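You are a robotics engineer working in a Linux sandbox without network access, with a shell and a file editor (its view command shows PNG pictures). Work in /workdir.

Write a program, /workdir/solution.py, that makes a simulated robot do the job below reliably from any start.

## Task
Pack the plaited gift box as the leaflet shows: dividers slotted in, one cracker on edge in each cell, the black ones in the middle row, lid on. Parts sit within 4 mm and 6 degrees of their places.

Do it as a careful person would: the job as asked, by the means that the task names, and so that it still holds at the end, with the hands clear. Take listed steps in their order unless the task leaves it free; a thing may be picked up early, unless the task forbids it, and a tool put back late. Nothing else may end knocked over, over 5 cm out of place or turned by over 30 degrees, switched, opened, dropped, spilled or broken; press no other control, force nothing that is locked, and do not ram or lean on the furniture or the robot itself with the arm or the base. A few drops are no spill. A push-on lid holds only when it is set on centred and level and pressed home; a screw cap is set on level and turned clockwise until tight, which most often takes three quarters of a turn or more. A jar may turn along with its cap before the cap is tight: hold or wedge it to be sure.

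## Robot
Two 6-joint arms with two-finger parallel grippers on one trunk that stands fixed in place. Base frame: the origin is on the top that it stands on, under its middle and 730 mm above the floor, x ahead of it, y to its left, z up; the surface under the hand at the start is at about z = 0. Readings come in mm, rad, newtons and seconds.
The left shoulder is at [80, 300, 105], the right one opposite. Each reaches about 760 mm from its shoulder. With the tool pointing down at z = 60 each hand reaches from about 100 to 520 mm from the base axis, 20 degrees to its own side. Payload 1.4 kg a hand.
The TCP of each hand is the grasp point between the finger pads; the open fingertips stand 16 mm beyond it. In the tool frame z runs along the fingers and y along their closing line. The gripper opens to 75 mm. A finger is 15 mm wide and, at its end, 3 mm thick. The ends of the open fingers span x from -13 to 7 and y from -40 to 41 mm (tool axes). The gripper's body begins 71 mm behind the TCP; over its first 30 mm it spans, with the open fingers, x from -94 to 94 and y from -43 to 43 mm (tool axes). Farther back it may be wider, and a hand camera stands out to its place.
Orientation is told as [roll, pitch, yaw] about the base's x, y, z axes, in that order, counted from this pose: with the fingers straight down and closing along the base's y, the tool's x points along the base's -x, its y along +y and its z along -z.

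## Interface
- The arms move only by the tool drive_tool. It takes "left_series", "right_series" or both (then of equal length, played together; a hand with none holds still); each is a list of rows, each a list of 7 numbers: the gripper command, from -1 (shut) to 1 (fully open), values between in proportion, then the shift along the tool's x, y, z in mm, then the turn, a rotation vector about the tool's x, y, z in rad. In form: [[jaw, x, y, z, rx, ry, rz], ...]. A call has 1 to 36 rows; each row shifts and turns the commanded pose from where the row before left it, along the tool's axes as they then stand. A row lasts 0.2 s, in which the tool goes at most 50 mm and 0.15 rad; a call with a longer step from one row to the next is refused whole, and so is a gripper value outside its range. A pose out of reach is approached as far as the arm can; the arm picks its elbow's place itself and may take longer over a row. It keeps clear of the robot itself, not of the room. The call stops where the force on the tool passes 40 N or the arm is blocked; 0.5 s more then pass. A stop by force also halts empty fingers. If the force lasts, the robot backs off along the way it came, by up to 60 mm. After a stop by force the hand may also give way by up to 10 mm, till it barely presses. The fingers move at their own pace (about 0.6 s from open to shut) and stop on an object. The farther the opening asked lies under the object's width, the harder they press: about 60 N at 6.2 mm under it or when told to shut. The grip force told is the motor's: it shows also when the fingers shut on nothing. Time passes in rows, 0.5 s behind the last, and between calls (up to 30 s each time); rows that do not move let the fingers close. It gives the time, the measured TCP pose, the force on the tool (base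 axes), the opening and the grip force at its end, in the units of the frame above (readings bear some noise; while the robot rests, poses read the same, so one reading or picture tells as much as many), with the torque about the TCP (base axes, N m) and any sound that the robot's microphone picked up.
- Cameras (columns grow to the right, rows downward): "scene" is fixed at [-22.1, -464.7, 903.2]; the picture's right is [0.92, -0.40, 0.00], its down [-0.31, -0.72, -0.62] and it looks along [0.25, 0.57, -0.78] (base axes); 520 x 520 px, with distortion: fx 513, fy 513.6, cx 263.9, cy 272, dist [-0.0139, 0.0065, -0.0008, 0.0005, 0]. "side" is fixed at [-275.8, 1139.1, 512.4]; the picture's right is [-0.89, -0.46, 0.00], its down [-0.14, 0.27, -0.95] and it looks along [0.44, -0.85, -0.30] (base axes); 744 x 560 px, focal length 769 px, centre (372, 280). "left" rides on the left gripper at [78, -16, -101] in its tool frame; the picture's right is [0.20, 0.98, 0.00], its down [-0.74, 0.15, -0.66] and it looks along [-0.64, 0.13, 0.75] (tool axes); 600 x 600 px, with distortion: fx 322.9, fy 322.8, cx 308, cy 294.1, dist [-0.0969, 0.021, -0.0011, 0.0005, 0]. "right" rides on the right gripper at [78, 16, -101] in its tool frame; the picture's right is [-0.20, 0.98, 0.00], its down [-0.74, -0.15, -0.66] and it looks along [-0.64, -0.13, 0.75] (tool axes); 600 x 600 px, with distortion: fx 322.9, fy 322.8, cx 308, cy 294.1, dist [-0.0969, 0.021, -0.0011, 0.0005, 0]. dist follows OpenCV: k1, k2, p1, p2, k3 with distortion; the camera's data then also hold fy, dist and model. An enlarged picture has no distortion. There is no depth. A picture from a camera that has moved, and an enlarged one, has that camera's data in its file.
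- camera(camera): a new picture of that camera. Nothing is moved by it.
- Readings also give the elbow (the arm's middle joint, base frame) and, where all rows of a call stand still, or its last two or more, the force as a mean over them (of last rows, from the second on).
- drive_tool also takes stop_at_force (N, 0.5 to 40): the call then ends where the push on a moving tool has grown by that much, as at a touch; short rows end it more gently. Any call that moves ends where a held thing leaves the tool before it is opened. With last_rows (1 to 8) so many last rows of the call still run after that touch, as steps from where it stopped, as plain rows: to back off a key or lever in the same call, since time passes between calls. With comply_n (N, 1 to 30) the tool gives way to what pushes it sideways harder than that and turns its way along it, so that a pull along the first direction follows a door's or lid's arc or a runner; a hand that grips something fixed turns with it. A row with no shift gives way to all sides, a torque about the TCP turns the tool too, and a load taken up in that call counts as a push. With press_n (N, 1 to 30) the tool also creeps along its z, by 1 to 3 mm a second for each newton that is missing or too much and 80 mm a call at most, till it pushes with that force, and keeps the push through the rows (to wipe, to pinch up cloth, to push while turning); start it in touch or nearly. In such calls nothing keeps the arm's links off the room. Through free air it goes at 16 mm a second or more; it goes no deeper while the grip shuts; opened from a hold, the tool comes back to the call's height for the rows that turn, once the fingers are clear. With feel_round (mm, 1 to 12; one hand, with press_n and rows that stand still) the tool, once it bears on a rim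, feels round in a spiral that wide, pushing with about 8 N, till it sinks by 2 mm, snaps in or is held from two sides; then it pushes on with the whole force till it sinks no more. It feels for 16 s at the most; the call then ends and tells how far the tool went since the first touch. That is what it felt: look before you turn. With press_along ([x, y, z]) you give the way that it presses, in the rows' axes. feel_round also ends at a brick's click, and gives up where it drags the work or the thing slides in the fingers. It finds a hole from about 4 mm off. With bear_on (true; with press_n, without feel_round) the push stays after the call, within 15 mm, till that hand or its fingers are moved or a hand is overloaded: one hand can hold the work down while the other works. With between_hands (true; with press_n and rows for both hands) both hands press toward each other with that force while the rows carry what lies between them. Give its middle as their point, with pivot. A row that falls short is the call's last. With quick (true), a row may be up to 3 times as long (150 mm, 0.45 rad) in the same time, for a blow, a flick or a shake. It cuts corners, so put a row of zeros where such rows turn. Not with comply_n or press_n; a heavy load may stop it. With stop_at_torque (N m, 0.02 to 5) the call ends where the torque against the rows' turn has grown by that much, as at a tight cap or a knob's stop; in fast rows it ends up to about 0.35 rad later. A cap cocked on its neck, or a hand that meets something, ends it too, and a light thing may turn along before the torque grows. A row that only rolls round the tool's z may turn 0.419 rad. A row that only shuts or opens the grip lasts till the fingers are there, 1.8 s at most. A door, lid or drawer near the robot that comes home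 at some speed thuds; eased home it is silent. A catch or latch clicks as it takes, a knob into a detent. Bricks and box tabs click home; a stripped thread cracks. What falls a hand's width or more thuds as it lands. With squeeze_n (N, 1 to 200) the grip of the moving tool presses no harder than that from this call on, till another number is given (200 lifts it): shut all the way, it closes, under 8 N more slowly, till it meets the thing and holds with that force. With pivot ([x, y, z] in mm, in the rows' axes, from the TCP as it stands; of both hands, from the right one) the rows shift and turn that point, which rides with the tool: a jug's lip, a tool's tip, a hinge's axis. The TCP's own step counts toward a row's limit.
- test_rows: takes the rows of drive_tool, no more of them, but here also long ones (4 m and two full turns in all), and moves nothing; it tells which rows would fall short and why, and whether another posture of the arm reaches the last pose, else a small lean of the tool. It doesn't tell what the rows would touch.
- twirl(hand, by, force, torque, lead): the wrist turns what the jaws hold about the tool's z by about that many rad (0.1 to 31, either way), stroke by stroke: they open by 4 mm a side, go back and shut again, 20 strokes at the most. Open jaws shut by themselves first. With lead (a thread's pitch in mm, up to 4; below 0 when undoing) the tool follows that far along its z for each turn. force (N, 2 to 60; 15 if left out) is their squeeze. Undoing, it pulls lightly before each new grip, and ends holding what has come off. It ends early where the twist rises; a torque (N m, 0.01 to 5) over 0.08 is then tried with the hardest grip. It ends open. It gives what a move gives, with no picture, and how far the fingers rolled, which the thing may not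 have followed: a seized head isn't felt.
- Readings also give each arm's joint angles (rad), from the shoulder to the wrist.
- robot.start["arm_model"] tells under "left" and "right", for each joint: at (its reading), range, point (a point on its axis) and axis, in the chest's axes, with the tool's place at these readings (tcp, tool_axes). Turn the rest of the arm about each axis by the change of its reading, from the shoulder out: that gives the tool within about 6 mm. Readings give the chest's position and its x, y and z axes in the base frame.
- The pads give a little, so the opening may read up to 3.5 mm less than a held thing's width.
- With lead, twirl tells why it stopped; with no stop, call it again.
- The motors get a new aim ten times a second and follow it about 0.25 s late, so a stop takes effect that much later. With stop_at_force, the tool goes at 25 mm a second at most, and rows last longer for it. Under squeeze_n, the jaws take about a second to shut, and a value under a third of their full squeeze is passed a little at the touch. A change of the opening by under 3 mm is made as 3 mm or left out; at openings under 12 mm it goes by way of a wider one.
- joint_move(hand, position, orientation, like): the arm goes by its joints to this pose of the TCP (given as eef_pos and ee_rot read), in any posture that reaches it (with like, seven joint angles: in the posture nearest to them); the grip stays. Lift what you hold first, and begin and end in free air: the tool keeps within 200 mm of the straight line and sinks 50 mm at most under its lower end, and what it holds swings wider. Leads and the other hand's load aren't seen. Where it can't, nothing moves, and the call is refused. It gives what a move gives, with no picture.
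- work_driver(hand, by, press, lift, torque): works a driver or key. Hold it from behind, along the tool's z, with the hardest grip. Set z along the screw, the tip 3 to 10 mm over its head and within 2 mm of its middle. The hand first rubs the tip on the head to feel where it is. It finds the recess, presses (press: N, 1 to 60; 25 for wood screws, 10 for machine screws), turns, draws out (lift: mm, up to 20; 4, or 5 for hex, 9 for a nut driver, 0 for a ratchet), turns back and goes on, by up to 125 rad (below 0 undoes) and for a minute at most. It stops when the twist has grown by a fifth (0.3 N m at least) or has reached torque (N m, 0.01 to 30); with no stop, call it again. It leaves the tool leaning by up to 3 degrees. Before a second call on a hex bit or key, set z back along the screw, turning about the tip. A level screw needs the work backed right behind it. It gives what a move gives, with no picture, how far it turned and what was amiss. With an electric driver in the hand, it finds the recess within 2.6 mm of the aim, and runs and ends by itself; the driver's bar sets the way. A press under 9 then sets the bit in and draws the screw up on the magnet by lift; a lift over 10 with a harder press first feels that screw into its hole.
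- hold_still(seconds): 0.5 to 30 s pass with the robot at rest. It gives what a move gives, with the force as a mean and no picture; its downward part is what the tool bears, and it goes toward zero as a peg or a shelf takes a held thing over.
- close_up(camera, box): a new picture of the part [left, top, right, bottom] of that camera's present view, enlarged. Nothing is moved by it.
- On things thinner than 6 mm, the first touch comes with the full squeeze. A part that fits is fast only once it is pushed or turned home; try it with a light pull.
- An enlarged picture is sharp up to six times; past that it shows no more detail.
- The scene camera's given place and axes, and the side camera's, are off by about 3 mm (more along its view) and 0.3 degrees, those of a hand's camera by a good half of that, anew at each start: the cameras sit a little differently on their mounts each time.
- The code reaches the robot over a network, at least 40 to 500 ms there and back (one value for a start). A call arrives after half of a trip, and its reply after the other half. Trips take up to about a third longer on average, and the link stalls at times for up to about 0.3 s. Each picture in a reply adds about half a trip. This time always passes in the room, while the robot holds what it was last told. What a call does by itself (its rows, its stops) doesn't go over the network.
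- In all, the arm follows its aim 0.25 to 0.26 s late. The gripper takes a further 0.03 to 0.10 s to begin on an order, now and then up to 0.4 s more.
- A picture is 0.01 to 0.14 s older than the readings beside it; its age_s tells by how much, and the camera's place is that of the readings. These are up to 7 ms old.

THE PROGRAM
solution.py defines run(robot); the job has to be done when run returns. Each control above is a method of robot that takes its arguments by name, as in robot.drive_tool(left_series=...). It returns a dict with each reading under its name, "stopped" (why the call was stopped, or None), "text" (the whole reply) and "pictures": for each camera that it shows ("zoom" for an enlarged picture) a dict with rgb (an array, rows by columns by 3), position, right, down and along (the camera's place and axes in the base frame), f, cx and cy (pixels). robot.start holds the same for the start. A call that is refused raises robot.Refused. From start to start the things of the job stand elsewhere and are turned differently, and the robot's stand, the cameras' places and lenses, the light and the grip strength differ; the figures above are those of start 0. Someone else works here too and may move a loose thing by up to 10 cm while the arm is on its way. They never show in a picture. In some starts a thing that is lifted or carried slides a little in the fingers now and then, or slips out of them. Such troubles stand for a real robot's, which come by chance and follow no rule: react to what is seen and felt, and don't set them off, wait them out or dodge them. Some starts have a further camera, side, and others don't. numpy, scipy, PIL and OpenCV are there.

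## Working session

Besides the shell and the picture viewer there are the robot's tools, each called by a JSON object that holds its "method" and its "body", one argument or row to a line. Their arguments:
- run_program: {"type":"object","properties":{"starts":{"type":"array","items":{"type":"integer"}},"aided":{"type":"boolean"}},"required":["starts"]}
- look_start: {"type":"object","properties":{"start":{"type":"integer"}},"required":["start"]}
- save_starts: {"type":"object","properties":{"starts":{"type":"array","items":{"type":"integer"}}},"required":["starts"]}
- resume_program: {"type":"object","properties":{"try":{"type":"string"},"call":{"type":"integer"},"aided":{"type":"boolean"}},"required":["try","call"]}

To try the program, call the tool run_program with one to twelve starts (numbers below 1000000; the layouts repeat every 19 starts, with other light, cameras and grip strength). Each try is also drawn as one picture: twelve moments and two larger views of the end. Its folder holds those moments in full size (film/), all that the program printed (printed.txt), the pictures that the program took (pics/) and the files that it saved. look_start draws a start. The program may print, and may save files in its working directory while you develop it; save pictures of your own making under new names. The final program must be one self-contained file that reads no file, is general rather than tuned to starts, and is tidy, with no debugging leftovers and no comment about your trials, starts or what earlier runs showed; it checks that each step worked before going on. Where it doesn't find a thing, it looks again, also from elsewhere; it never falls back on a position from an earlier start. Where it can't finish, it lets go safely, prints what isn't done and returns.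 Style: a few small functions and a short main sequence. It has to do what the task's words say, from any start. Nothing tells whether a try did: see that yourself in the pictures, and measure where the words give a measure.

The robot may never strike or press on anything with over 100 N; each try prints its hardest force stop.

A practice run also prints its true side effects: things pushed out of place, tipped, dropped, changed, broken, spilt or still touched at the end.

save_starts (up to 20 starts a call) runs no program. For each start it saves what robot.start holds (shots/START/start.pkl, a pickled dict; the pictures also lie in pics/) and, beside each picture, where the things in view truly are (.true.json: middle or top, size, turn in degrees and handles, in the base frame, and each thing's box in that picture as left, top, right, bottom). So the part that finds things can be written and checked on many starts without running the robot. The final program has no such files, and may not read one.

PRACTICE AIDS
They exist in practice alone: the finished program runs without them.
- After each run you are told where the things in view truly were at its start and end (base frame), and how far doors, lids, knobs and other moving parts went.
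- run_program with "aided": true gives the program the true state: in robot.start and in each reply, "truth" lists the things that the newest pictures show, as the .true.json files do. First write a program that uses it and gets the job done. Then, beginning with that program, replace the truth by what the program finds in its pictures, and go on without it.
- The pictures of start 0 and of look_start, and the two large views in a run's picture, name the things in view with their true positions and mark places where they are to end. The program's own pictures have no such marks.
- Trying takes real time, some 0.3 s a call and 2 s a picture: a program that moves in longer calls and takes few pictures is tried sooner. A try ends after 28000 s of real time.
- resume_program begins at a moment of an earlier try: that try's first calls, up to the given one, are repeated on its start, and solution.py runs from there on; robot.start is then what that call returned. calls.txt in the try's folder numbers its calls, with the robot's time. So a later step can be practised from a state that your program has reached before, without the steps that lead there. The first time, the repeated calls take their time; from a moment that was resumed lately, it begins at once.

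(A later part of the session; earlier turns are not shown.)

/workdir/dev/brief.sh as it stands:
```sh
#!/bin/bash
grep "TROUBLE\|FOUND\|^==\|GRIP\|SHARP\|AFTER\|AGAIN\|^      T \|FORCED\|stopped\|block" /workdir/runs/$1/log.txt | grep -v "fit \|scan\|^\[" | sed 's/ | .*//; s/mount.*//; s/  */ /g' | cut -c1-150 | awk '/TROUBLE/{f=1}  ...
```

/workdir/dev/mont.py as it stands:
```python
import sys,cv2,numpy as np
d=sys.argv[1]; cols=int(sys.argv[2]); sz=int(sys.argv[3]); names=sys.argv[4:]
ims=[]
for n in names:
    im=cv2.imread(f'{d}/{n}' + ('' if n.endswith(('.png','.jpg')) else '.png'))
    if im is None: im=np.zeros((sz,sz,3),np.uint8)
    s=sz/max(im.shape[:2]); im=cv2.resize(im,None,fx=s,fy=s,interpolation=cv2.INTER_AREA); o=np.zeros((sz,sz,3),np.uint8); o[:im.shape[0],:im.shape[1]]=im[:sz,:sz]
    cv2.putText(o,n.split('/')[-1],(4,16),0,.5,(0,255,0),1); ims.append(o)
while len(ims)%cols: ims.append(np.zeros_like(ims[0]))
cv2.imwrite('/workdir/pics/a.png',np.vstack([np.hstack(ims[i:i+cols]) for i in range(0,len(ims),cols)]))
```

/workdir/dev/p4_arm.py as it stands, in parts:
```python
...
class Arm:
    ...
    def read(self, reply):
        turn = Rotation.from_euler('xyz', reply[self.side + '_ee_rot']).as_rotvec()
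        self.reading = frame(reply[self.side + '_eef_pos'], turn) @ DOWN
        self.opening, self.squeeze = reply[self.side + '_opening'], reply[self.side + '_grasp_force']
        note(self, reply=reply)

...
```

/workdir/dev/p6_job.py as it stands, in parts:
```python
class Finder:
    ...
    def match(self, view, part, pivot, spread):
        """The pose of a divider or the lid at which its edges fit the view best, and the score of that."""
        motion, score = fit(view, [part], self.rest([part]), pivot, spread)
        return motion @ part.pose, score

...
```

{"method": "run_program", "body": {
  "starts": [141,142,143,144],
  "aided": true
}}

```text
start 141: the program ran to its end; ended at 1304 s after 930 calls; force stops 0; side effects: none; picture: runs/058_start141/film.png
truly, at the start (base frame, mm): plaited lid middle [446.0, -130.0, 36.0], turned -93.0 degrees; long cream divider middle [449.0, 124.0, 27.0], turned -101.0 degrees; long cream divider middle [486.0, 116.0, 27.0], turned -101.0 degrees; short brown divider middle [411.0, 131.0, 27.0], turned -101.0 degrees; black fried cracker middle [232.0, 200.0, 38.0], turned -122.0 degrees; yellow fried cracker middle [280.0, 170.0, 38.0], turned -122.0 degrees; pink fried cracker middle [327.0, 140.0, 38.0], turned -122.0 degrees; pink fried cracker middle [204.0, -206.0, 38.0], turned -106.0 degrees; black fried cracker middle [258.0, -221.0, 38.0], turned -106.0 degrees; yellow fried cracker middle [312.0, -237.0, 38.0], turned -106.0 degrees; orange crank wheel middle [308.0, 345.0, 23.0], turned -90.0 degrees; clear lid middle [445.0, 390.0, 13.0], turned -90.0 degrees; cooling stand middle [258.0, -221.0, 17.0], turned -106.0 degrees; white gear middle [320.0, 440.0, 6.0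], turned -90.0 degrees; cooling stand middle [280.0, 170.0, 17.0], turned -122.0 degrees; slotted block middle [449.0, 124.0, 9.0], turned -101.0 degrees
truly, at the end (base frame, mm): plaited lid middle [446.0, -130.0, 36.0], turned -93.0 degrees; long cream divider middle [307.0, -30.0, 32.0], turned -90.0 degrees; long cream divider middle [272.0, -30.0, 32.0], turned -90.0 degrees; short brown divider middle [290.0, -30.0, 32.0], turned 0.0 degrees; black fried cracker middle [303.0, 79.0, 36.0], turned -146.0 degrees; yellow fried cracker middle [280.0, 170.0, 39.0], turned -122.0 degrees; pink fried cracker middle [327.0, 140.0, 39.0], turned -122.0 degrees; pink fried cracker middle [204.0, -206.0, 38.0], turned -106.0 degrees; black fried cracker middle [258.0, -221.0, 38.0], turned -106.0 degrees; yellow fried cracker middle [312.0, -237.0, 38.0], turned -106.0 degrees
long slip@150,102,134; long ok.
long ok.
short slip@150,106,144; short it does not go in; short ok.
black slip@150,105,160; black off [ 6.6  0.7 -0.3] box; black slip@291,2,102; black the hand is held up; black FAILED the hand is held up

start 142: the program ran to its end; ended at 1719 s after 1072 calls; force stops 0; side effects: none; picture: runs/058_start142/film.png
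truly, at the start (base frame, mm): plaited lid middle [442.0, -306.0, 36.0], turned -97.0 degrees; long cream divider middle [453.0, 121.0, 27.0], turned -88.0 degrees; long cream divider middle [491.0, 122.0, 27.0], turned -88.0 degrees; short brown divider middle [415.0, 119.0, 27.0], turned -88.0 degrees; black fried cracker middle [134.0, 72.0, 38.0], turned -81.0 degrees; yellow fried cracker middle [190.0, 80.0, 38.0], turned -81.0 degrees; pink fried cracker middle [245.0, 89.0, 38.0], turned -81.0 degrees; pink fried cracker middle [220.0, -317.0, 38.0], turned -66.0 degrees; black fried cracker middle [271.0, -294.0, 38.0], turned -66.0 degrees; yellow fried cracker middle [322.0, -271.0, 38.0], turned -66.0 degrees; clear lid middle [445.0, 340.0, 13.0], turned -90.0 degrees; orange crank wheel middle [308.0, 295.0, 23.0], turned -90.0 degrees; white gear middle [320.0, 390.0, 6.0], turned -90.0 degrees; cooling stand middle [271.0, -294.0, 17.0], turned -66.0 degrees; brass bush middle [235.0, 320.0, 5.0], turned -90.0 degrees; slotted block middle [453.0, 121.0, 9.0], turned -88.0 degrees
truly, at the end (base frame, mm): plaited lid middle [442.0, -306.0, 36.0], turned -97.0 degrees; long cream divider middle [464.0, -135.0, 2.0], turned 2.0 degrees; long cream divider middle [271.0, -80.0, 32.0], turned -90.0 degrees; short brown divider middle [289.0, -80.0, 32.0], turned 0.0 degrees; black fried cracker middle [288.0, -37.0, 44.0], turned -90.0 degrees; yellow fried cracker middle [187.0, 80.0, 39.0], turned -81.0 degrees; pink fried cracker middle [243.0, 88.0, 39.0], turned -81.0 degrees; pink fried cracker middle [220.0, -317.0, 38.0], turned -66.0 degrees; black fried cracker middle [271.0, -294.0, 38.0], turned -66.0 degrees; yellow fried cracker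 middle [322.0, -271.0, 38.0], turned -66.0 degrees
long slip@308,154,141; long the hand does not get near; long it does not go in; long the fingers shut on nothing; long FAILED the fingers shut on nothing
long ok.
short slip@309,153,146; short ok.
black slip@151,-147,158; black off [ 1.3 -0.2 -1.4] black; black slip@288,-40,162; black off [-3.4 -2.4 -0.3] box; black FAILED it does not sit in its place

start 143: the program ran to its end; ended at 2141 s after 1354 calls; force stops 1, the hardest at 45 N; side effects: none; picture: runs/058_start143/film.png
truly, at the start (base frame, mm): plaited lid middle [446.0, -217.0, 36.0], turned -96.0 degrees; long cream divider middle [459.0, 114.0, 27.0], turned -80.0 degrees; long cream divider middle [496.0, 121.0, 27.0], turned -80.0 degrees; short brown divider middle [421.0, 108.0, 27.0], turned -80.0 degrees; black fried cracker middle [139.0, 152.0, 38.0], turned -58.0 degrees; yellow fried cracker middle [186.0, 182.0, 38.0], turned -58.0 degrees; pink fried cracker middle [234.0, 212.0, 38.0], turned -58.0 degrees; pink fried cracker middle [180.0, -187.0, 38.0], turned -120.0 degrees; black fried cracker middle [229.0, -215.0, 38.0], turned -120.0 degrees; yellow fried cracker middle [277.0, -243.0, 38.0], turned -120.0 degrees; orange crank wheel middle [308.0, 345.0, 23.0], turned -90.0 degrees; clear lid middle [445.0, 390.0, 13.0], turned -90.0 degrees; white gear middle [320.0, 440.0, 6.0], turned -90.0 degrees; brass bush middle [235.0, 370.0, 5.0], turned -90.0 degrees; cooling stand middle [229.0, -215.0, 17.0], turned -120.0 degrees; slotted block middle [459.0, 114.0, 9.0], turned -80.0 degrees
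truly, at the end (base frame, mm): plaited lid middle [446.0, -217.0, 36.0], turned -96.0 degrees; long cream divider middle [159.0, -77.0, 22.0], turned -120.0 degrees; long cream divider middle [271.0, -28.0, 32.0], turned -90.0 degrees; short brown divider middle [289.0, -28.0, 32.0], turned 0.0 degrees; black fried cracker middle [289.0, 11.0, 44.0], turned 91.0 degrees; yellow fried cracker middle [186.0, 182.0, 38.0], turned -58.0 degrees; pink fried cracker middle [234.0, 212.0, 38.0], turned -58.0 degrees; pink fried cracker middle [180.0, -187.0, 38.0], turned -120.0 degrees; black fried cracker middle [229.0, -215.0, 38.0], turned -120.0 degrees; yellow fried cracker middle [277.0, -243.0, 38.0], turned -120.0 degrees
long slip@350,205,140; long it does not go in; long it does not go in; long it does not go in; long FAILED it does not go in
long ok.
short slip@348,204,150; short ok.
black slip@152,43,159; black the hand does not get there; black ok.

start 144: the program ran to its end; ended at 1383 s after 958 calls; force stops 1, the hardest at 45 N; side effects: none; picture: runs/058_start144/film.png
truly, at the start (base frame, mm): plaited lid middle [472.0, -98.0, 36.0], turned -91.0 degrees; long cream divider middle [451.0, 209.0, 27.0], turned -100.0 degrees; long cream divider middle [489.0, 203.0, 27.0], turned -100.0 degrees; short brown divider middle [414.0, 216.0, 27.0], turned -100.0 degrees; black fried cracker middle [127.0, 131.0, 38.0], turned -68.0 degrees; yellow fried cracker middle [179.0, 152.0, 38.0], turned -68.0 degrees; pink fried cracker middle [231.0, 173.0, 38.0], turned -68.0 degrees; pink fried cracker middle [246.0, -217.0, 38.0], turned -97.0 degrees; black fried cracker middle [302.0, -224.0, 38.0], turned -97.0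 degrees; yellow fried cracker middle [358.0, -230.0, 38.0], turned -97.0 degrees; orange crank wheel middle [308.0, 345.0, 23.0], turned -90.0 degrees; slotted block middle [451.0, 209.0, 9.0], turned -100.0 degrees; clear lid middle [445.0, 390.0, 13.0], turned -90.0 degrees; cooling stand middle [302.0, -224.0, 17.0], turned -97.0 degrees; white gear middle [320.0, 440.0, 6.0], turned -90.0 degrees; brass bush middle [235.0, 370.0, 5.0], turned -90.0 degrees
truly, at the end (base frame, mm): plaited lid middle [472.0, -98.0, 36.0], turned -91.0 degrees; long cream divider middle [308.0, -31.0, 32.0], turned -89.0 degrees; long cream divider middle [273.0, -30.0, 32.0], turned -89.0 degrees; short brown divider middle [290.0, -30.0, 32.0], turned 0.0 degrees; black fried cracker middle [287.0, 10.0, 43.0], turned 91.0 degrees; yellow fried cracker middle [178.0, 152.0, 39.0], turned -68.0 degrees; pink fried cracker middle [230.0, 173.0, 39.0], turned -68.0 degrees; pink fried cracker middle [246.0, -217.0, 38.0], turned -97.0 degrees; black fried cracker middle [302.0, -224.0, 38.0], turned -97.0 degrees; yellow fried cracker middle [358.0, -230.0, 38.0], turned -97.0 degrees
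long slip@310,213,141; long slip@257,204,26; long it does not go in; long ok.
long ok.
short slip@309,213,145; short ok.
black slip@448,-266,161; black off [-3.1 -0.9 -0.2] box; black off [ 0.8 -1.2 -1.9] black; black slip@288,26,99; black FAILED it slips out of the fingers
```

```bash
cd /workdir; for s in 141 142; do echo "--- $s"; dev/brief.sh 058_start$s 60; done
```

```text
--- 141
TROUBLE long slip@150,102,134
 T long(-130,167,2)y-17 t90 long(195,147,27)y-102 t0 short(121,162,27)y-102 t0
FOUND long h[9, 10, 11] in long at [-130.2 167.1 1.5] z-row [ -0. 100. 0.] true-est [0.2 0.5 0. ] y-17 t90
 T slotted(158,154,9)y-102 t0
FOUND long h[13, 15, 17] in long at [-128.9 166.1 2.6] z-row [ 2. 100. -3.] true-est [ 1.3 -0.6 0.6] y-17 t90
SHARP [np.float64(2.17), np.float64(1.72)] [167.2 132.8 2.4] [0. 1. 0.] true-est [ 1.4 -0.4 -1. ] y-17 t90
== long left False [-0. -1. -0.] 64 [160.7 111.7 2.3] [ 0. -0. 1.]
GRIP [-0.1 -0.6 -2.5 -0.1 0.1 -0.1] 
== long right True [ 0.4 0. -0.9] 23 [ 344.4 -147.6 190.6] [-0.2 -0.1 1. ]
GRIP [ 0.2 -0.6 1.9 -0.1 0.2 0.2] 
 T box(0,-1,32)y-90 t0
 T box(-1,-1,32)y-90 t0
 T long(16,-1,45)y-90 t3
 T long(16,-1,37)y-90 t3
 T long(18,1,35)y-90 t2 box(0,1,32)y-90 t0
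 T long(18,1,32)y-90 t0
AFTER 0.36 [-0. -0.6 0.1 0.4 -0. -0.4] true-est [0.1 0.2 0.4] y0 t0
== long left True [ 0.3 0. -0.9] 23 [492.3 111.6 5. ] [0. 0. 1.]
GRIP [ 0.6 0.3 -2.6 -0.3 -0.1 0.1] 
 T box(0,0,32)y-90 t0
 T long(18,0,32)y-90 t0 long(-18,-1,43)y-90 t0
 T long(17,0,32)y-90 t0 long(-18,0,38)y-90 t0 box(-1,0,32)y-90 t0
 T long(-19,0,32)y-90 t0
 T long(-18,0,32)y-90 t0
AFTER 0.53 [ 0.6 -0.3 0.7 -0.4 0. -0. ] true-est [-0.6 0.7 -0.2] y0 t0
== short left True [ 0.2 0. -1. ] 23 [417.8 126.6 5. ] [0. 0. 1.]
GRIP [ 0.9 0.4 -0.1 0.1 0.3 -0.1] 
TROUBLE short slip@150,106,144
 T short(-133,132,2)y-2 t90
FOUND short h[81, 82, 83] in short at [-131.6 131.7 1.5] z-row [ -0. 100. 0.] true-est [0.4 0.5 0.3] y-2 t90
 T slotted(157,154,9)y-102 t0
FOUND short h[84, 85, 86] in short at [-131.8 131.5 3.4] z-row [ -4. 100. -4.] true-est [-0.1 -1.4 -0.4] y-2 t90
SHARP [np.float64(1.45), np.float64(1.11)] [161.7 96.8 3.1] [-0. 1. 0.] true-est [ 1.8 -1.1 -0.6] y-2 t90
== short left False [ 0. -1. -0.] 64 [162.8 118.7 3.1] [0. 0. 1.]
GRIP [ 0.3 -0.6 -1.9 0. -0.2 0.2] 
== short right True [ 0.1 0. -1. ] 23 [280.9 79. 179.9] [-0.1 -0.5 0.9]
GRIP [ 0.3 -0.4 -0.8 -0.2 -0.1 0. ] 
 T long(-19,0,32)y-90 t0
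 T long(16,0,32)y-90 t1
 T long(16,0,32)y-90 t0
AGAIN
 T long(17,0,32)y-90 t0 long(-18,0,32)y-90 t0 box(0,0,32)y-90 t0
AGAIN
 T box(0,-1,32)y-90 t0
 T long(18,0,32)y-90 t0 long(-17,0,32)y-90 t0 box(1,-1,32)y-90 t0
 T long(18,-1,32)y-90 t0
AGAIN
 T long(18,0,32)y-90 t0
 T long(17,0,32)y-90 t0
 T long(-18,0,32)y-90 t0 box(0,-1,32)y-90 t0
 T long(16,0,32)y-90 t0 box(-1,-1,32)y-90 t0
 T box(0,-1,32)y-90 t0
AGAIN
 T long(-19,0,32)y-90 t0 box(-1,-1,32)y-90 t0
 T long(-18,0,32)y-90 t0
 T long(17,0,32)y-90 t0 box(0,-1,32)y-90 t0
 T long(18,0,32)y-90 t0 long(-17,0,32)y-90 t0 box(1,-1,32)y-90 t0
AGAIN
AGAIN
 T long(17,0,32)y-90 t0 long(-18,0,32)y-90 t0
--- 142
TROUBLE long slip@308,154,141
 T long(48,240,2)y63 t90
FOUND long h[9, 10, 11] in long at [ 43.7 239.6 4.6] z-row [ 0. -98. 17.] true-est [-2.3 3.2 3.1] y-27 t90
FOUND long h[13, 15, 17] in long at [ 45.8 238.7 1.9] z-row [ -1. 100. -4.] true-est [-2.1 0. -1.4] y-27 t90
SHARP [np.float64(2.08), np.float64(2.52)] [333.4 153. 2. ] [ 0. -1. 0.] true-est [-2.6 0. 2. ] y-27 t90
== long left False [-0. 1. -0.] 64 [313.8 162.9 2. ] [0. 0. 1.]
TROUBLE long the hand does not get near
FOUND long h[18, 19, 20] in long at [ 45.8 238.5 1.5] z-row [ 0. 100. 0.] true-est [2.3 0.5 1.2] y-27 t90
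FOUND long h[22, 24, 26] in long at [ 46.1 238.5 1.5] z-row [ -1. -100. 2.] true-est [-2.2 -0.4 1.1] y-27 t90
SHARP [np.float64(2.39), np.float64(2.01)] [333.5 152.4 1.7] [-0. -1. 0.] true-est [-3.1 -0.2 1.8] y-27 t90
== long left False [-0. 1. -0.] 64 [313.8 162.3 1.6] [-0. 0. 1.]
GRIP [-1. 1.3 -3.3 -0.3 -0.1 0.1] 
== long right True [-0. 0. -1.] 23 [299.1 82.8 185. ] [-0.1 -0.5 0.9]
GRIP [-0.9 -0.7 1.3 0.5 -0. 0.1] 
 T box(0,0,33)y-90 t1
AGAIN
 T box(0,0,32)y-90 t0
AGAIN
 T box(0,0,33)y-90 t0
AGAIN
 T box(0,0,32)y-90 t0
 T box(0,1,34)y-90 t1
AGAIN
 T box(0,0,32)y-90 t0
AGAIN
AGAIN
AGAIN
AGAIN
AGAIN
AGAIN
TROUBLE long it does not go in
 T long(174,-50,2)y-1 t90
FOUND long h[125, 126, 127] in long at [173.4 -47.8 1.5] z-row [ 0. 100. 0.] true-est [0.6 0.5 2.2] y-1 t90
FOUND long h[128, 129, 130] in long at [173.3 -48.3 2.9] z-row [ 2. -100. 4.] true-est [ 0.7 0.9 -1.8] y-1 t90
SHARP [np.float64(1.47), np.float64(1.76)] [ 461.8 -133.8 2. ] [-0. 1. 0.] true-est [ 0.6 -0.1 1.8] y-1 t90
== long right False [ 0. -1. -0.] 64 [ 462. -111.9 1.2] [0. 0. 1.]
GRIP [ 0.7 -0.1 -3.4 0. 0.3 -0. ] 
TROUBLE long the fingers shut on nothing
 T long(174,-55,2)y2 t90
== long left True [ 0.2 0. -1. ] 23 [487.4 116.6 5. ] [0. 0. 1.]
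GRIP [ 0.8 -0.1 1.7 0.1 0.1 0. ] 
 T box(0,-1,32)y-90 t0
 T long(-17,-2,44)y-90 t1
 T long(-17,-2,36)y-90 t1
 T long(-17,-2,32)y-90 t1
 T long(-17,-2,32)y-90 t0
AFTER 0.56 [ 0.2 0.4 0.5 -0.3 -0. -0. ] true-est [ 0.7 -0. -0. ] y0 t0
== short left True [ 0.3 0. -0.9] 23 [411.4 113.1 5. ] [0. 0. 1.]
GRIP [ 0.6 -0.7 0.2 0.1 0.1 -0.1] 
TROUBLE short slip@309,153,146
 T short(18,204,2)y2 t90
FOUND short h[168, 169, 170] in short at [ 17.5 201.9 1.5] z-row [ -0. 100. 0.] true-est [ 0.7 0.5 -3.1] y2 t90
 T slotted(162,201,9)y-88 t0
FOUND short h[172, 174, 176] in short at [ 18.1 202.2 3.6] z-row [ -3. 100. 7.] true-est [ 0. -1.8 2.6] y2 t90
SHARP [np.float64(0.66), np.float64(0.98)] [304.4 117.5 4.8] [ 0. -1. -0.] true-est [-2.1 2.9 -1.6] y2 t90
== short left False [-0. 1. -0.] 64 [303.4 139.5 5.7] [ 0. -0. 1.]
 T yellow(-101,160,38)y-81 t90 cooling(-101,160,17)y-81 t0
 T pink(-46,169,38)y-81 t90
GRIP [ 0.2 -2.2 -1.4 0.2 0.2 -0.2] 
== short right True [-0.1 0. -1. ] 23 [280.5 79. 181.9] [-0.1 -0.5 0.9]
```

```bash
cd /workdir; for s in 141 142 143 144; do echo "--- $s"; grep -n "^ERR\|AGAIN\|^==\|TROUBLE\|SHARP\|^OPEN" runs/058_start$s/log.txt | grep -B3 -m2 "AGAIN" | cut -c1-170; done; ls runs/058_start142 | head -20
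```

```text
--- 141
712:ERR 18 [-3.7 -0.5 20.5  0.1  0.2 -0.3] true-est [4.6 0.6 0. ] y0 t5
716:OPEN true-est [ 4.7  0.6 -0.2] y0 t4
718:ERR 11 [-3.6 -0.3 17.7  0.6 -0.2 -0.3] true-est [ 4.7  0.6 -0.2] y0 t4
719:AGAIN
--
784:ERR 18 [-3.7 -1.  19.5  0.3  0.1 -0.1] true-est [ 3.6  1.1 -0. ] y0 t5
787:OPEN true-est [ 3.7  1.  -0.4] y0 t4
789:ERR 11 [-0.8  0.5 18.8  0.3 -0.2 -0.1] true-est [ 0.8 -0.4 -0.3] y0 t4
790:AGAIN
--- 142
318:ERR 51 [-0.   0.3  2.6 -0.  -0.  -0.1] true-est [-13.9   0.2  -4.1] y0 t1
322:OPEN true-est [-14.4   0.4  -2.7] y0 t0
324:ERR 47 [ 0.1  0.2  4.9  0.4  1.2 -0.1] true-est [-14.4   0.4  -2.7] y0 t0
325:AGAIN
--
360:ERR 51 [-1.   0.   2.1 -0.   0.2  0.1] true-est [-14.   -0.4  -3.7] y0 t1
363:OPEN true-est [-13.3  -0.3  -4. ] y0 t0
365:ERR 47 [-0.9  0.1  5.3  0.4  0.8  0.2] true-est [-13.3  -0.3  -4. ] y0 t0
366:AGAIN
--- 143
250:ERR 51 [-0.9  0.9  2.5  0.2  0.5 -0.2] true-est [-3.2  1.6 -6. ] y0 t1
253:OPEN true-est [-4.7 -0.3 -7.1] y0 t1
255:ERR 47 [-1.7  1.5  6.2  0.6  0.9 -0.1] true-est [-3.6  1.2 -5.7] y0 t1
256:AGAIN
--
290:ERR 51 [-0.9  0.4  2.9  0.4  0.2 -0. ] true-est [-3.1  1.2 -6.4] y0 t1
293:OPEN true-est [-4.4  0.1 -7.9] y0 t2
295:ERR 47 [-2.   1.1  6.   1.   1.   0.1] true-est [-3.2  1.7 -6.6] y0 t2
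296:AGAIN
--- 144
367:ERR 51 [-0.5  0.   0.8  0.1 -0.2  0. ] true-est [-7.5  0.5  0.7] y0 t3
370:OPEN true-est [-7.7  0.7 -0.2] y0 t3
372:ERR 47 [-0.4 -0.3  4.5 -0.  -0.  -0.2] true-est [-7.5 -0.2  1. ] y0 t3
373:AGAIN
--
407:ERR 51 [-0.5 -0.8  1.3 -0.1 -0.3 -0. ] true-est [-8.4  0.3  0.2] y0 t3
410:OPEN true-est [-8.3  1.2 -0.5] y0 t3
412:ERR 47 [-0.7 -0.9  4.9 -0.4 -0.2 -0.1] true-est [-8.2  0.2  0.6] y0 t3
413:AGAIN
calls.txt
end.png
fail0.png
fail3.png
film
film.png
finds.pkl
fits.pkl
h009.jpg
h010.jpg
h011.jpg
h013.jpg
h015.jpg
h017.jpg
h018.jpg
h019.jpg
h020.jpg
h022.jpg
h024.jpg
h026.jpg
```

```bash
cd /workdir; sed -n '/== long right True/,/^ERR 70/p' runs/058_start142/log.txt | cut -c1-190 | head -70
```

```text
== long right True [-0.  0. -1.] 23 [299.1  82.8 185. ] [-0.1 -0.5  0.9]
  r t306 n63 sum [  55.5 1230.1 -329.4] at [277.6  12.7 293.5] F [-1.9, -1.6, -1.8] op 74.9 0.0  
  r t307 n1 sum [0. 0. 0.] at [276.4  13.5 293. ] F [1.2, -0.6, -0.5] op 22.6 0.2  
   fing 033 sc 0.23 [ 1.7 -1.6  0.8]
   fing 033 sc 0.34 [ 1.7 -1.9  1. ]
   fit 033 fingers        sc 0.46 n 318 d [-4.9  6.   8.2] [ 1.8  2.6 -4. ]
  r t309 n2 sum [ 2.4  7.7 12.4] at [278.7  23.2 281. ] F [0.0, -0.2, 0.7] op 22.6 0.0  
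   fing 034 sc 0.34 [ 2.  -1.7  1.1]
   fing 034 sc 0.39 [ 1.6 -2.2  1.5]
   fit 034 fingers        sc 0.35 n 250 d [-0.6 -1.   1.5] [ 0.3 -0.2 -0. ]
  r t310 n2 sum [ 2.1  0.7 19.6] at [280.2  36.2 259.9] F [1.0, 0.2, 1.6] op 22.6 0.0  
   fing 035 sc 0.34 [ 2.1 -1.7  1.1]
   fing 035 sc 0.38 [ 1.4 -2.1  2.4]
   fit 035 fingers        sc 0.38 n 259 d [-0.7  0.4  0.2] [0.  0.  0.1]
  r t312 n2 sum [ 1.3  0.3 12.8] at [281.8  41.5 249.2] F [0.4, -1.6, 1.3] op 22.6 0.1  
   fing 036 sc 0.31 [ 2.  -1.8  1.2]
   fing 036 sc 0.37 [ 1.4 -2.1  2.5]
   fit 036 fingers        sc 0.37 n 264 d [ 0.3  0.8 -0.5] [ 0. -0.  0.]
  r t314 n1 sum [0.1 0.6 8.6] at [281.2  44.9 243.9] F [0.8, -0.3, 0.3] op 22.6 0.0  
   fing 037 sc 0.32 [ 1.9 -1.9  1.5]
   fing 037 sc 0.35 [ 1.4 -2.1  2.4]
   fit 037 fingers        sc 0.35 n 261 d [ 0.2  0.3 -0.2] [0. 0. 0.]
  r t315 n1 sum [-0.9 -0.7  8.3] at [282.9  47.8 239.7] F [0.4, 1.1, 1.0] op 22.6 0.1  
   fing 038 sc 0.31 [ 1.9 -1.9  1.5]
   fing 038 sc 0.37 [ 1.4 -2.1  2.4]
   fit 038 fingers        sc 0.35 n 259 d [ 0.4  0.3 -0.8] [-0. -0. -0.]
   fit 038 long           sc 0.46 n 191 d [ 2.5 -0.   0. ] [0. 0. 0.]
  r t316 n1 sum [ 3.4 -1.2 11. ] at [281.9  53.  227.1] F [1.0, 0.3, -0.1] op 22.6 0.1  
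   fing 039 sc 0.29 [ 1.6 -1.9  1.9]
   fing 039 sc 0.38 [ 1.5 -2.1  2.2]
   fit 039 fingers        sc 0.31 n 237 d [-0.4  0.6 -0.2] [-0. -0. -0.]
  r t318 n1 sum [0.7 0.8 4.1] at [281.3  54.3 226.6] F [-1.0, 0.6, 0.0] op 22.6 0.1  
   fing 040 sc 0.29 [ 1.7 -1.9  1.7]
   fing 040 sc 0.38 [ 1.5 -2.   2.1]
   fit 040 fingers        sc 0.31 n 244 d [-4.7 -1.7  1.6] [-0.3  0.1  0.1]
  r t319 n1 sum [ 4.8 -0.8  5.9] at [284.   57.7 216.1] F [1.1, 0.9, 0.0] op 22.6 0.0  
   fing 041 sc 0.27 [ 1.5 -2.   1.8]
   fing 041 sc 0.40 [ 1.9 -2.   1.4]
   fit 041 fingers        sc 0.24 n 227 d [-1.6  0.1 -0.7] [-0.   0.3  0.1]
  r t321 n1 sum [0.2 2.2 0. ] at [284.4  58.5 217.4] F [-0.2, -0.1, -0.1] op 22.6 0.1  
   fing 042 sc 0.28 [ 1.6 -1.9  1.6]
   fing 042 sc 0.40 [ 1.8 -2.   1.5]
   fit 042 fingers        sc 0.25 n 228 d [-0.2  0.6 -0.2] [-0.  -0.1  0. ]
GRIP [-0.9 -0.7  1.3  0.5 -0.   0.1] mount [ 1.7 -2.   1.5] 20
  r t323 n1 sum [0. 0. 0.] at [284.6  57.8 218.2] F [-0.6, -0.8, -1.2] op 2.1 54.9  
  l t324 n1 sum [0. 0. 0.] at [238.6  68.1 195. ] F [-0.2, -0.1, -0.1] op 58.0 0.1  
  l t326 n8 sum [  4.4  -0.8 -69.9] at [214.  125.6 223. ] F [0.4, -1.9, -1.3] op 58.0 0.0  
  l t338 n53 sum [-237.4 1057.5  283.4] at [-409.7  730.3  193.9] F [2.6, -2.9, -1.5] op 58.0 0.0  
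  r t342 n17 sum [ 105.8 -125.1   27.3] at [306.8 -90.  137.1] F [-0.3, 0.0, -0.1] op 2.1 55.2  
   fit 043 box            sc 0.43 n 1098 d [14.5  4.9 -2.1] [-0.8 -2.7  4.2]
OPEN true-est [-13.6  -0.9  -3.5] y-5 t2
   fit 043 long           sc 0.32 n 90 d [-0.2 -0.9 -0. ] [-0. -0. -0.]
  r t345 n4 sum [  2.3 -14.6  10.8] at [305.8 -98.4 130.5] F [-0.4, -0.5, -1.1] op 2.1 55.0  
   fit 044 box            sc 0.47 n 1128 d [ 1.7  1.  -0.7] [-0.1  0.2 -0. ]
OPEN true-est [-13.2  -0.3  -4. ] y0 t1
   fit 044 long           sc 0.22 n 89 d [-0.1 -0.9 -0.3] [-0.  0. -0.]
ERR 77 [ 3.3 -2.2  2.5  0.1 -0.  -0.1] true-est [-13.2  -0.3  -4. ] y0 t1
  r t347 n3 sum [-2.6 -2.3  9.7] at [307.3 -95.5 122.4] F [-0.2, 0.8, -0.5] op 2.1 54.9  
   fit 045 box            sc 0.48 n 1096 d [ 0.1  0.4 -0.5] [0.1 0.2 0.1]
OPEN true-est [-13.4  -0.4  -4.3] y0 t1
   fit 045 long           sc 0.27 n 88 d [-0.9 -0.8 -0.2] [-0.   0.2 -0. ]
ERR 70 [-0.5  0.2  0.6  0.3  0.2 -0.2] true-est [-12.4   0.4  -4.2] y0 t1
```

```bash
cd /workdir; python3 dev/mont.py runs 3 450 058_start142/v033.jpg 058_start142/v035.jpg 058_start142/v038.jpg 058_start142/v041.jpg 058_start142/v044.jpg 058_start142/v050.jpg
```

```text
(no output)
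```

View /workdir/pics/a.png

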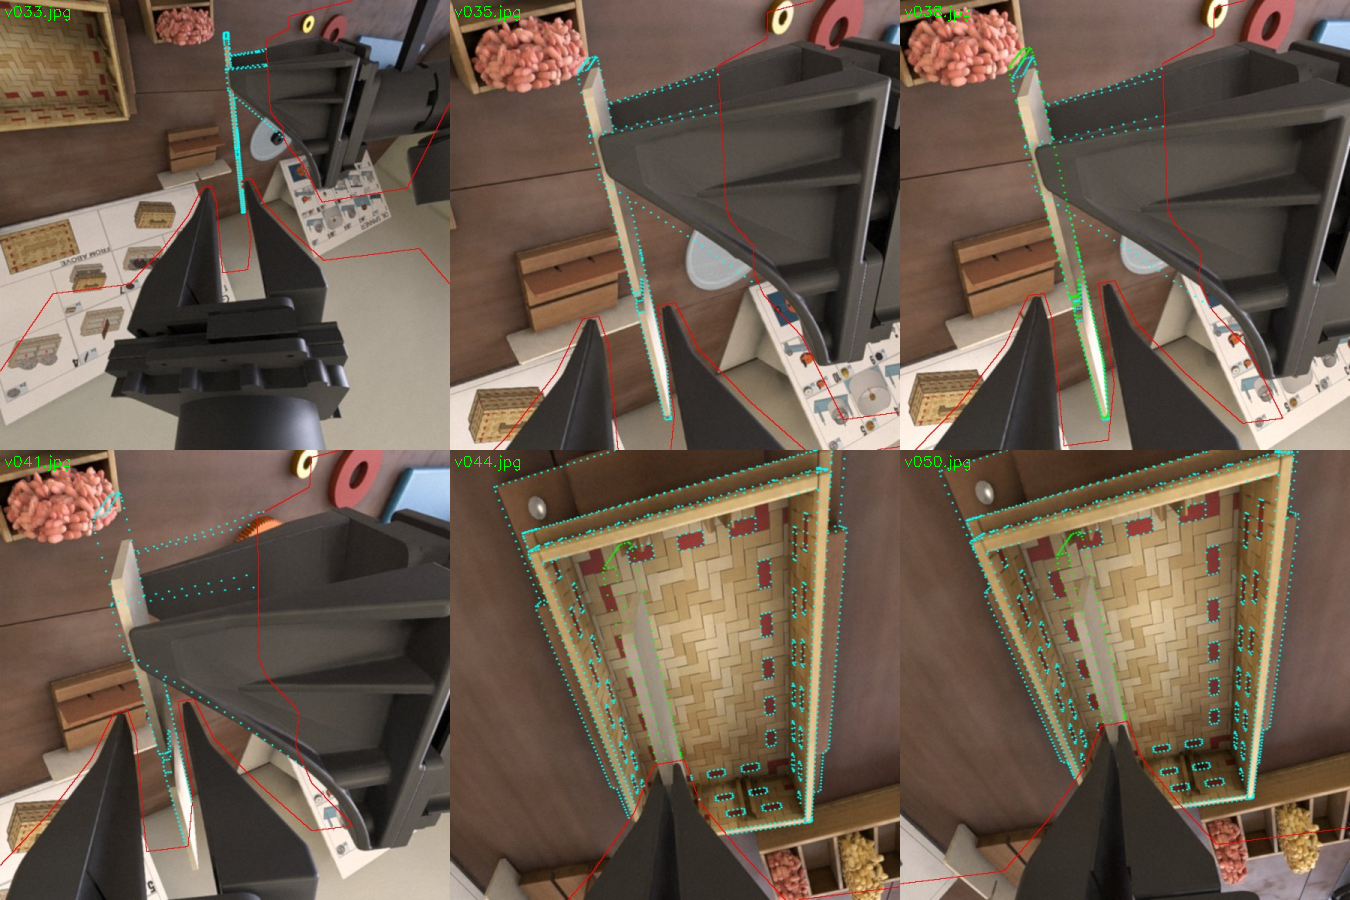

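```bash
cd /workdir; for s in 141 142 144; do echo "--- $s"; awk '/TROUBLE black off/{f=1} f' runs/058_start$s/log.txt | grep -v "fing \|fit \|^OPEN\|^ERR" | awk '/^GRIP/{f=1} /TROUBLE black slip/{print; exit} f' | grep -v "^      T" | sed 's/  */ /g; s/sum \[0. 0. 0.\] at \[[^]]*\]//' | cut -c1-130 | tail -22; done
```

```text
--- 141
 l t1172 n1  F [-0.2, 0.1, 0.3] op 35.0 0.1 
 l t1174 n1  F [0.2, 0.7, 0.4] op 31.9 0.0 
 l t1174 n1  F [-0.4, -0.5, 1.0] op 28.9 0.1 
 l t1176 n1  F [-0.5, -0.9, -0.2] op 25.8 0.1 
 l t1177 n1  F [-0.3, -0.5, 0.3] op 42.9 0.0 
 l t1178 n1  F [0.2, 0.5, -0.4] op 33.8 0.0 
 l t1178 n1  F [0.6, -0.7, 0.8] op 31.0 0.0 
 l t1180 n1  F [0.5, 0.0, -0.9] op 27.9 0.1 
 l t1181 n1  F [-0.4, 0.7, -0.3] op 24.9 0.0 
 l t1182 n1  F [-0.8, 0.4, 0.8] op 42.9 0.1 
 l t1183 n1  F [0.4, 0.4, -0.3] op 32.9 0.1 
 l t1184 n1  F [-0.6, 0.2, -0.1] op 29.8 0.0 
 l t1185 n1  F [-0.6, 0.1, 0.5] op 27.0 0.0 
 l t1186 n1  F [0.6, 0.0, 0.7] op 23.9 0.3 
 l t1187 n1  F [0.4, 0.7, 1.1] op 42.9 0.1 
 l t1188 n1  F [-1.1, 0.2, 0.7] op 31.9 0.0 
 l t1189 n1  F [-0.1, 0.1, 0.1] op 28.9 0.2 
 l t1190 n1  F [1.2, 0.5, 0.0] op 25.8 0.1 
 l t1191 n1  F [-0.6, 0.0, -0.8] op 23.2 2.0 
SLACK 23.0 0.3
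 l t1195 n5 sum [-10.3 3.5 -33.3] at [291.2 2.4 102.5] F [-0.2, -0.6, -0.8] op 23.0 0.3 
TROUBLE black slip@291,2,102
--- 142
 l t1346 n1  F [-0.3, 0.1, 1.2] op 31.7 0.0 
 l t1348 n1  F [-0.9, 0.8, 0.4] op 28.9 0.1 
 l t1349 n1  F [-0.1, 0.0, -0.2] op 25.7 0.0 
 l t1350 n1  F [-0.1, -0.5, 0.2] op 42.9 0.0 
 l t1351 n1  F [-0.8, -0.4, -0.3] op 33.8 0.1 
 l t1352 n1  F [0.5, -0.6, -0.9] op 30.7 0.0 
 l t1354 n1  F [-0.5, -0.7, 0.2] op 27.8 0.0 
 l t1355 n1  F [0.3, 0.0, -0.3] op 24.7 0.0 
 l t1356 n1  F [-0.3, -0.2, -0.2] op 42.9 0.1 
 l t1357 n1  F [0.2, -0.3, 0.9] op 32.8 0.0 
 l t1358 n1  F [-0.3, 1.2, -0.4] op 29.9 0.0 
 l t1360 n1  F [-0.8, 0.6, -0.2] op 26.8 0.1 
 l t1360 n1  F [2.0, -1.3, 0.0] op 23.9 0.0 
 l t1362 n1  F [-1.1, 0.2, -0.1] op 42.9 0.1 
 l t1363 n1  F [-0.2, 0.7, 0.8] op 31.7 0.0 
 l t1364 n1  F [0.0, 0.7, -0.1] op 28.9 0.1 
 l t1365 n1  F [0.3, 0.3, 0.0] op 25.7 0.1 
 l t1366 n1  F [-1.1, 0.0, 0.2] op 23.1 2.8 
SLACK 22.9 0.9
 l t1370 n5 sum [ -9.7 2.4 -33.5] at [284.9 -37. 104.2] F [0.9, -0.2, 0.3] op 22.9 0.9 
 l t1372 n4 sum [-19.9 6.9 -51.5] at [288.2 -40.5 162.7] F [-0.2, 1.4, -1.2] op 22.9 0.8 
TROUBLE black slip@288,-40,162
--- 144
 l t1345 n1  F [0.1, -0.7, -0.3] op 36.0 0.0 
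 l t1346 n1  F [-0.4, 0.7, 0.0] op 33.0 0.0 
 l t1348 n1  F [0.2, -0.6, -0.1] op 30.0 0.0 
 l t1349 n1  F [0.3, -0.2, -1.4] op 27.0 0.0 
 l t1350 n1  F [0.5, -0.1, 0.0] op 43.0 0.0 
 l t1351 n1  F [0.1, -0.3, 0.8] op 34.9 0.1 
 l t1352 n1  F [0.4, -0.1, -0.1] op 31.9 0.0 
 l t1353 n1  F [1.5, 1.0, -0.4] op 28.9 0.0 
 l t1354 n1  F [-0.5, 0.0, 0.1] op 26.1 0.6 
 l t1355 n1  F [0.1, -0.1, -0.8] op 43.0 0.2 
 l t1356 n1  F [-0.7, -0.1, 0.0] op 34.0 0.1 
 l t1358 n1  F [0.0, -0.2, -0.2] op 31.0 0.0 
 l t1358 n1  F [-0.5, -0.6, -0.1] op 28.1 0.1 
 l t1360 n1  F [-0.2, 0.7, 0.6] op 25.8 3.5 
 l t1361 n1  F [-0.3, -0.1, -0.2] op 42.8 0.1 
 l t1362 n1  F [-0.5, 0.3, -0.7] op 32.9 0.1 
 l t1363 n1  F [-0.7, -0.1, 0.0] op 29.8 0.1 
 l t1364 n1  F [0.0, 0.8, -0.3] op 26.8 0.1 
 l t1366 n1  F [0.0, -0.1, -0.3] op 25.3 8.5 
SLACK 23.8 0.1
 l t1369 n5 sum [-17.7 1.6 -30.2] at [288.6 26.4 99.8] F [0.0, -0.3, -0.7] op 23.8 0.1 
TROUBLE black slip@288,26,99
```

```bash
cd /workdir; cat > dev/an3.py <<'E'
import sys,re,glob
for f in sorted(sum([glob.glob('/workdir/runs/%s*/log.txt'%a) for a in sys.argv[1:]],[])):
    L=open(f).read().split('\n'); out=[]
    for i,l in enumerate(L):
        if l.startswith('== '): name=l.split()[1]; z=l
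        if l.startswith('GRIP') and name in('black','yellow','pink'):
            seq=[]; 
            for m in L[i+1:i+60]:
                r=re.match(r'  [lr] t\d+ n(\d+) sum \[(.*?)\].* op ([\d.]+) ([-\d.]+)',m)
                if r:
                    still=not any(float(v) for v in r[2].split()); seq.append((still,float(r[3]),float(r[4])))
                    if sum(not s[0] for s in seq)>=2: break
            k=[j for j,s in enumerate(seq) if not s[0]]
            if k and k[0]: out.append('%s %.1f/%.1f>%s'%(name[0],*seq[k[0]-1][1:],'>'.join('%.1f'%seq[j][2] for j in k)))
    print(f.split('/')[-2][:3],f.split('/')[-2][9:],' | '.join(out))
E
python3 dev/an3.py 051 052 053 055 058 | cut -c1-220
```

```text
051 116 b 74.7/0.1>0.0>0.1 | b 22.9/5.1>4.8>0.0 | y 22.9/4.6>4.8>0.1 | y 22.9/2.5>2.4>0.0 | p 22.9/5.7>5.7>0.0 | p 23.2/2.5>2.2>0.1
051 118 b 23.0/4.5>4.5>4.6 | b 23.0/2.4>1.9>0.1 | y 22.7/5.1>5.2>0.0 | y 22.7/4.3>4.3>0.0 | p 42.9/0.1>0.1>0.0 | p 35.8/0.1>0.0>0.0
051 119 b 22.9/2.5>2.4>0.0 | b 22.9/4.2>4.1>0.0 | y 22.9/6.1>4.9>0.0 | y 22.9/5.1>4.6>0.1 | p 42.5/0.0>0.0>0.0 | p 22.9/6.1>6.8>0.0
051 121 b 22.7/5.9>5.8>0.0 | b 75.1/0.0>0.0>0.1 | y 22.7/4.1>3.9>0.1 | y 23.0/2.1>2.7>0.0 | p 22.7/6.4>6.1>5.8 | p 23.0/2.8>2.3>0.1
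052 124 b 22.8/4.1>3.6>3.9 | b 22.8/4.3>4.3>4.3 | y 22.8/4.4>4.5>4.4 | y 22.8/5.4>5.7>5.9 | p 22.8/4.6>4.9>4.4 | p 22.8/4.3>4.3>4.4
052 125 b 22.9/4.3>4.8>4.8 | b 22.9/5.5>5.3>5.1 | y 22.9/5.4>4.9>4.0 | y 22.9/2.2>2.3>2.3 | p 22.9/4.3>4.9>4.6 | p 22.9/4.3>4.6>5.0
052 126 b 22.8/5.8>5.7>6.0 | b 23.0/5.4>4.7>4.9 | y 43.0/0.0>0.1>0.0 | y 23.0/5.0>5.3>5.6 | p 22.8/6.2>6.6>7.0 | p 22.8/5.9>5.2>6.0
052 127 
052 128 b 22.8/4.9>5.2>5.0 | b 22.8/6.2>5.9>6.5 | y 22.8/6.2>6.4>6.5 | y 22.8/7.0>6.1>6.5 | p 22.8/5.9>6.3>5.8 | p 23.1/2.9>2.7>2.4
053 130 b 22.9/4.3>4.4>4.2 | b 22.9/2.2>1.3>2.0 | y 22.9/4.8>4.5>4.5 | y 22.6/8.8>9.2>9.1 | y 22.9/6.2>6.1>6.2 | p 22.9/4.3>4.5>4.2 | p 22.9/2.0>2.6>3.1 | p 22.9/7.2>6.8>6.9
053 137 b 22.8/4.9>4.6>3.9 | b 22.8/4.3>4.3>4.0 | y 23.2/4.8>4.8>0.2 | y 74.5/0.0>0.0>0.0 | y 74.5/0.2>0.1>0.0 | y 74.5/0.0>0.1>0.0 | y 74.5/0.0>0.0>0.1 | y 74.5/0.1>0.1>0.0 | y 74.5/0.0>0.1>0.2 | y 74.5/0.1>0.0>0.1
053 145 b 22.8/5.0>4.5>5.0 | b 22.8/5.3>4.7>4.5 | y 22.8/4.0>4.9>4.0 | y 22.8/4.9>5.4>5.0 | p 22.8/7.1>6.6>7.3 | p 22.8/7.6>7.4>7.1 | p 22.8/8.5>9.0>8.6
055 131 b 22.8/3.8>4.6>4.4 | b 67.7/3.6>3.3>3.5 | b 74.6/0.1>0.0>0.0 | b 22.8/4.7>4.6>4.4 | b 23.1/5.5>5.6>3.2
055 133 b 22.9/5.3>0.0>0.1 | b 22.9/4.7>5.1>4.8 | b 66.6/4.0>4.3>4.0 | b 74.6/0.0>0.0>0.0 | b 22.9/5.1>4.8>5.0 | b 22.9/4.8>5.5>5.2
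055 134 b 22.8/5.1>4.9>4.5 | b 42.6/0.0>0.1>0.0 | b 74.5/0.0>0.1>0.0 | b 74.8/0.3>0.1>0.1 | b 74.8/0.1>0.0>0.0 | b 74.5/0.1>0.1>0.1 | b 74.4/0.0>0.0>0.1 | b 74.4/0.1>0.0>0.0
055 135 b 22.8/4.2>4.4>4.1 | b 24.9/17.5>0.0>0.0 | b 75.0/0.0>0.1>0.1 | b 75.0/0.0>0.0>0.0 | b 75.0/0.0>0.0>0.2 | b 75.0/0.1>0.0>0.1
058 141 b 23.0/2.8>2.7>3.2 | b 23.0/5.2>5.4>4.7 | b 23.2/2.0>0.3>0.1
058 142 b 22.9/4.7>4.2>3.9 | b 67.9/4.9>4.8>4.9 | b 74.9/0.1>0.1>0.0 | b 23.1/2.8>0.9>0.8 | b 66.6/4.4>3.8>3.6 | b 74.6/0.0>0.1>0.1
058 143 b 22.8/4.4>3.8>4.2 | b 74.9/0.0>0.0>0.1 | b 67.3/2.4>2.1>2.2 | b 74.9/0.1>0.1>0.0
058 144 b 22.8/3.9>5.3>4.4 | b 68.0/3.1>3.2>2.4 | b 74.8/0.0>0.1>0.0 | b 22.9/5.2>4.4>4.5 | b 25.3/8.5>0.1>0.0
```

```bash
cd /workdir; grep -B4 "TROUBLE long the hand does not get near" runs/058_start142/log.txt | cut -c1-260; echo; grep -B14 "TROUBLE black the hand is held up" runs/058_start141/log.txt | grep -v "fing " | cut -c1-200 | head -14;  grep "^== black\|FOUND black" runs/058_start141/log.txt | cut -c1-200; grep -h -i "force" runs/058_start14[34]/log.txt | cut -c1-250
```

```text
== long left False [-0.  1. -0.] 64 [313.8 162.9   2. ] [0. 0. 1.]
  l t155 n26 sum [-113.3  -13.1   55.3] at [238.2 174.5 110.1] F [0.7, 0.4, 0.0] op 74.9 0.1  
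  l t156 n1 sum [0. 0. 0.] at [237.9 174.5 109.2] F [0.5, 0.0, 0.9] op 64.0 0.0  
  l t158 n5 sum [-30.4  11.2 -23.5] at [238.9 174.9 148.7] F [0.2, -0.2, -0.8] op 64.0 0.1  
TROUBLE long the hand does not get near

  l t1284 n1 sum [-0.9  3.3  8.9] at [294.9  55.9  59.6] F [-1.3, -2.6, 0.7] op 43.1 0.3  
      T long(19,0,32)y-90 t0 long(-16,0,32)y-90 t0 short(1,0,32)y0 t0 black(13,109,37)y-145 t61 box(1,1,32)y-90 t0
   fit 340 block          sc 0.36 n 1076 d [1.5 0.9 0.2] [-0.2  0.1 -0.2]
HOME 0.55 [ 2.4  0.3  1.4 -0.  -0.  -0. ]
  l t1285 n1 sum [0.3 5.2 8.2] at [294.   56.6  57. ] F [-4.1, -5.3, 2.3] op 43.1 0.6  
      T long(-17,0,32)y-90 t1
   fit 341 block          sc 0.36 n 1063 d [ 0.5  0.4 -0.1] [ 0.  -0.1  0.1]
HOME 0.55 [ 1.2  0.9  1.1 -0.  -0.  -0. ]
  l t1287 n1 sum [0. 0. 0.] at [293.   56.2  56.7] F [-2.6, -3.6, 1.9] op 43.1 0.8  
  l t1288 n5 sum [ -4.9  -2.6 -39.6] at [280.3  51.6  86.4] F [0.3, -1.0, 0.2] op 42.9 0.1  
TROUBLE black the hand is held up
== black left True [ 0.2  0.  -1. ] 43 [238.8 193.7  38.5] [0. 0. 1.]
FOUND black h[265, 266, 267] in black at [-132.4  153.6   31.4] z-row [ -1.  14. -99.] true-est [ 0.8 -2.2 -2.9] y2 t104 | bl0.98 bl0.77 bl0.82 st-0.78 st-0.84 st-0.39 bo-0.52 bo-0.49 bo-0.51 bo-0.51 
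FOUND black h[269, 271, 273] in black at [-131.   150.3   32.2] z-row [ 97.  23. -12.] true-est [1.8 1.3 1.7] y2 t104 | bl1.21 bl0.65 bl0.95
== black left True [-0.2  0.  -1. ] 43 [164.6 115.5  32.2] [-0.1 -0.2  1. ]
FOUND black h[314, 316, 318] in box at [ 0.7 33.7 42.7] z-row [ -0.   8. 100.] true-est [-0.3  0.4  1.2] y0 t90 | bl0.55 bl-2.49 bl0.18 bo0.49 bo-0.11 bo-0.22
== black left True [ 0.2  0.  -1. ] 43 [296.3  -1.1  42.7] [-0.1  0.   1. ]
FOUND black h[326, 327, 328] in black at [ 13.7 107.6  30.7] z-row [ 82. -47.  34.] true-est [ 4.8 -3.3  2.4] y37 t60 | bl1.24 bl0.81 bl0.87 st-0.20 st-0.23 st-0.20 st-0.22 st-0.19 bo-0.49 bo-0.47 bo-
FOUND black h[330, 332, 334] in black at [ 14.3 107.8  30.5] z-row [ 74. -45. -49.] true-est [ 4.6 -3.1 -3.3] y37 t60 | bl0.94 bl-0.26 bl0.55
== black left True [-0.1  0.  -1. ] 43 [309.8  73.   30.5] [-0.4 -0.4  0.8]
  l t290 n73 sum [-226.  1307.7  297.2] at [244.1   4.2 285. ] F [-2.6, -1.8, -1.8] op 54.8 0.0 stopped in row 29 (left hand): the force on the tool passed its limit at 45 N (the readings are from after the 
  l t371 n75 sum [-231.  1324.3  287. ] at [261.6  23.1 280.6] F [0.8, -1.1, 0.0] op 53.7 0.0 stopped in row 31 (left hand): the force on the tool passed its limit at 45 N (the readings are from after the 
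```

```bash
cd /workdir; grep -B7 -A3 "passed its limit" runs/058_start143/log.txt | grep -v "fing \|fit " | cut -c1-330;  grep -B12 "TROUBLE long the hand does not get near" runs/058_start142/log.txt | grep "^  l " | cut -c1-330; grep -n "" runs/058_start142/calls.txt | awk -F'[ :]+' 'NR>20' | grep -n "15[3-6]\.[0-9]* s" | head -5 | cut -c1-300; ls runs/058_start143/film | head -20
```

```text
GRIP [ 0.8 -0.3  3.1 -0.   0.4  0.1] mount [-0.8  1.8  1.3] 20
  r t280 n1 sum [0. 0. 0.] at [263.8  29.7 215.2] F [1.0, -0.1, 0.1] op 2.0 51.5  
  l t281 n1 sum [0. 0. 0.] at [292.5  99.4 221.1] F [0.1, -0.5, 0.3] op 57.8 0.0  
  l t284 n8 sum [  3.   -4.2 -69.8] at [237.  135.9 240.8] F [-0.1, 0.3, -0.8] op 57.8 0.1  
  l t290 n73 sum [-226.  1307.7  297.2] at [244.1   4.2 285. ] F [-2.6, -1.8, -1.8] op 54.8 0.0 stopped in row 29 (left hand): the force on the tool passed its limit at 45 N (the readings are from after the 
  r t294 n12 sum [ 94.8 -70.3  18.3] at [400.9  -8.7 157.5] F [0.0, 0.7, 0.2] op 2.0 51.8  
OPEN true-est [ 0.4  0.8 -6.7] y-5 t21
  l t155 n26 sum [-113.3  -13.1   55.3] at [238.2 174.5 110.1] F [0.7, 0.4, 0.0] op 74.9 0.1  
  l t156 n1 sum [0. 0. 0.] at [237.9 174.5 109.2] F [0.5, 0.0, 0.9] op 64.0 0.0  
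  l t158 n5 sum [-30.4  11.2 -23.5] at [238.9 174.9 148.7] F [0.2, -0.2, -0.8] op 64.0 0.1  
33:53:53 154.8 s drive_tool
34:54:54 155.8 s drive_tool
710:730:730 1153.4 s drive_tool
711:731:731 1153.6 s close_up
712:732:732 1154.7 s drive_tool
00_0s.png
01_90s.png
02_148s.png
03_243s.png
04_341s.png
05_521s.png
06_718s.png
07_1041s.png
08_1225s.png
09_1508s.png
10_1768s.png
11_2141s.png
```

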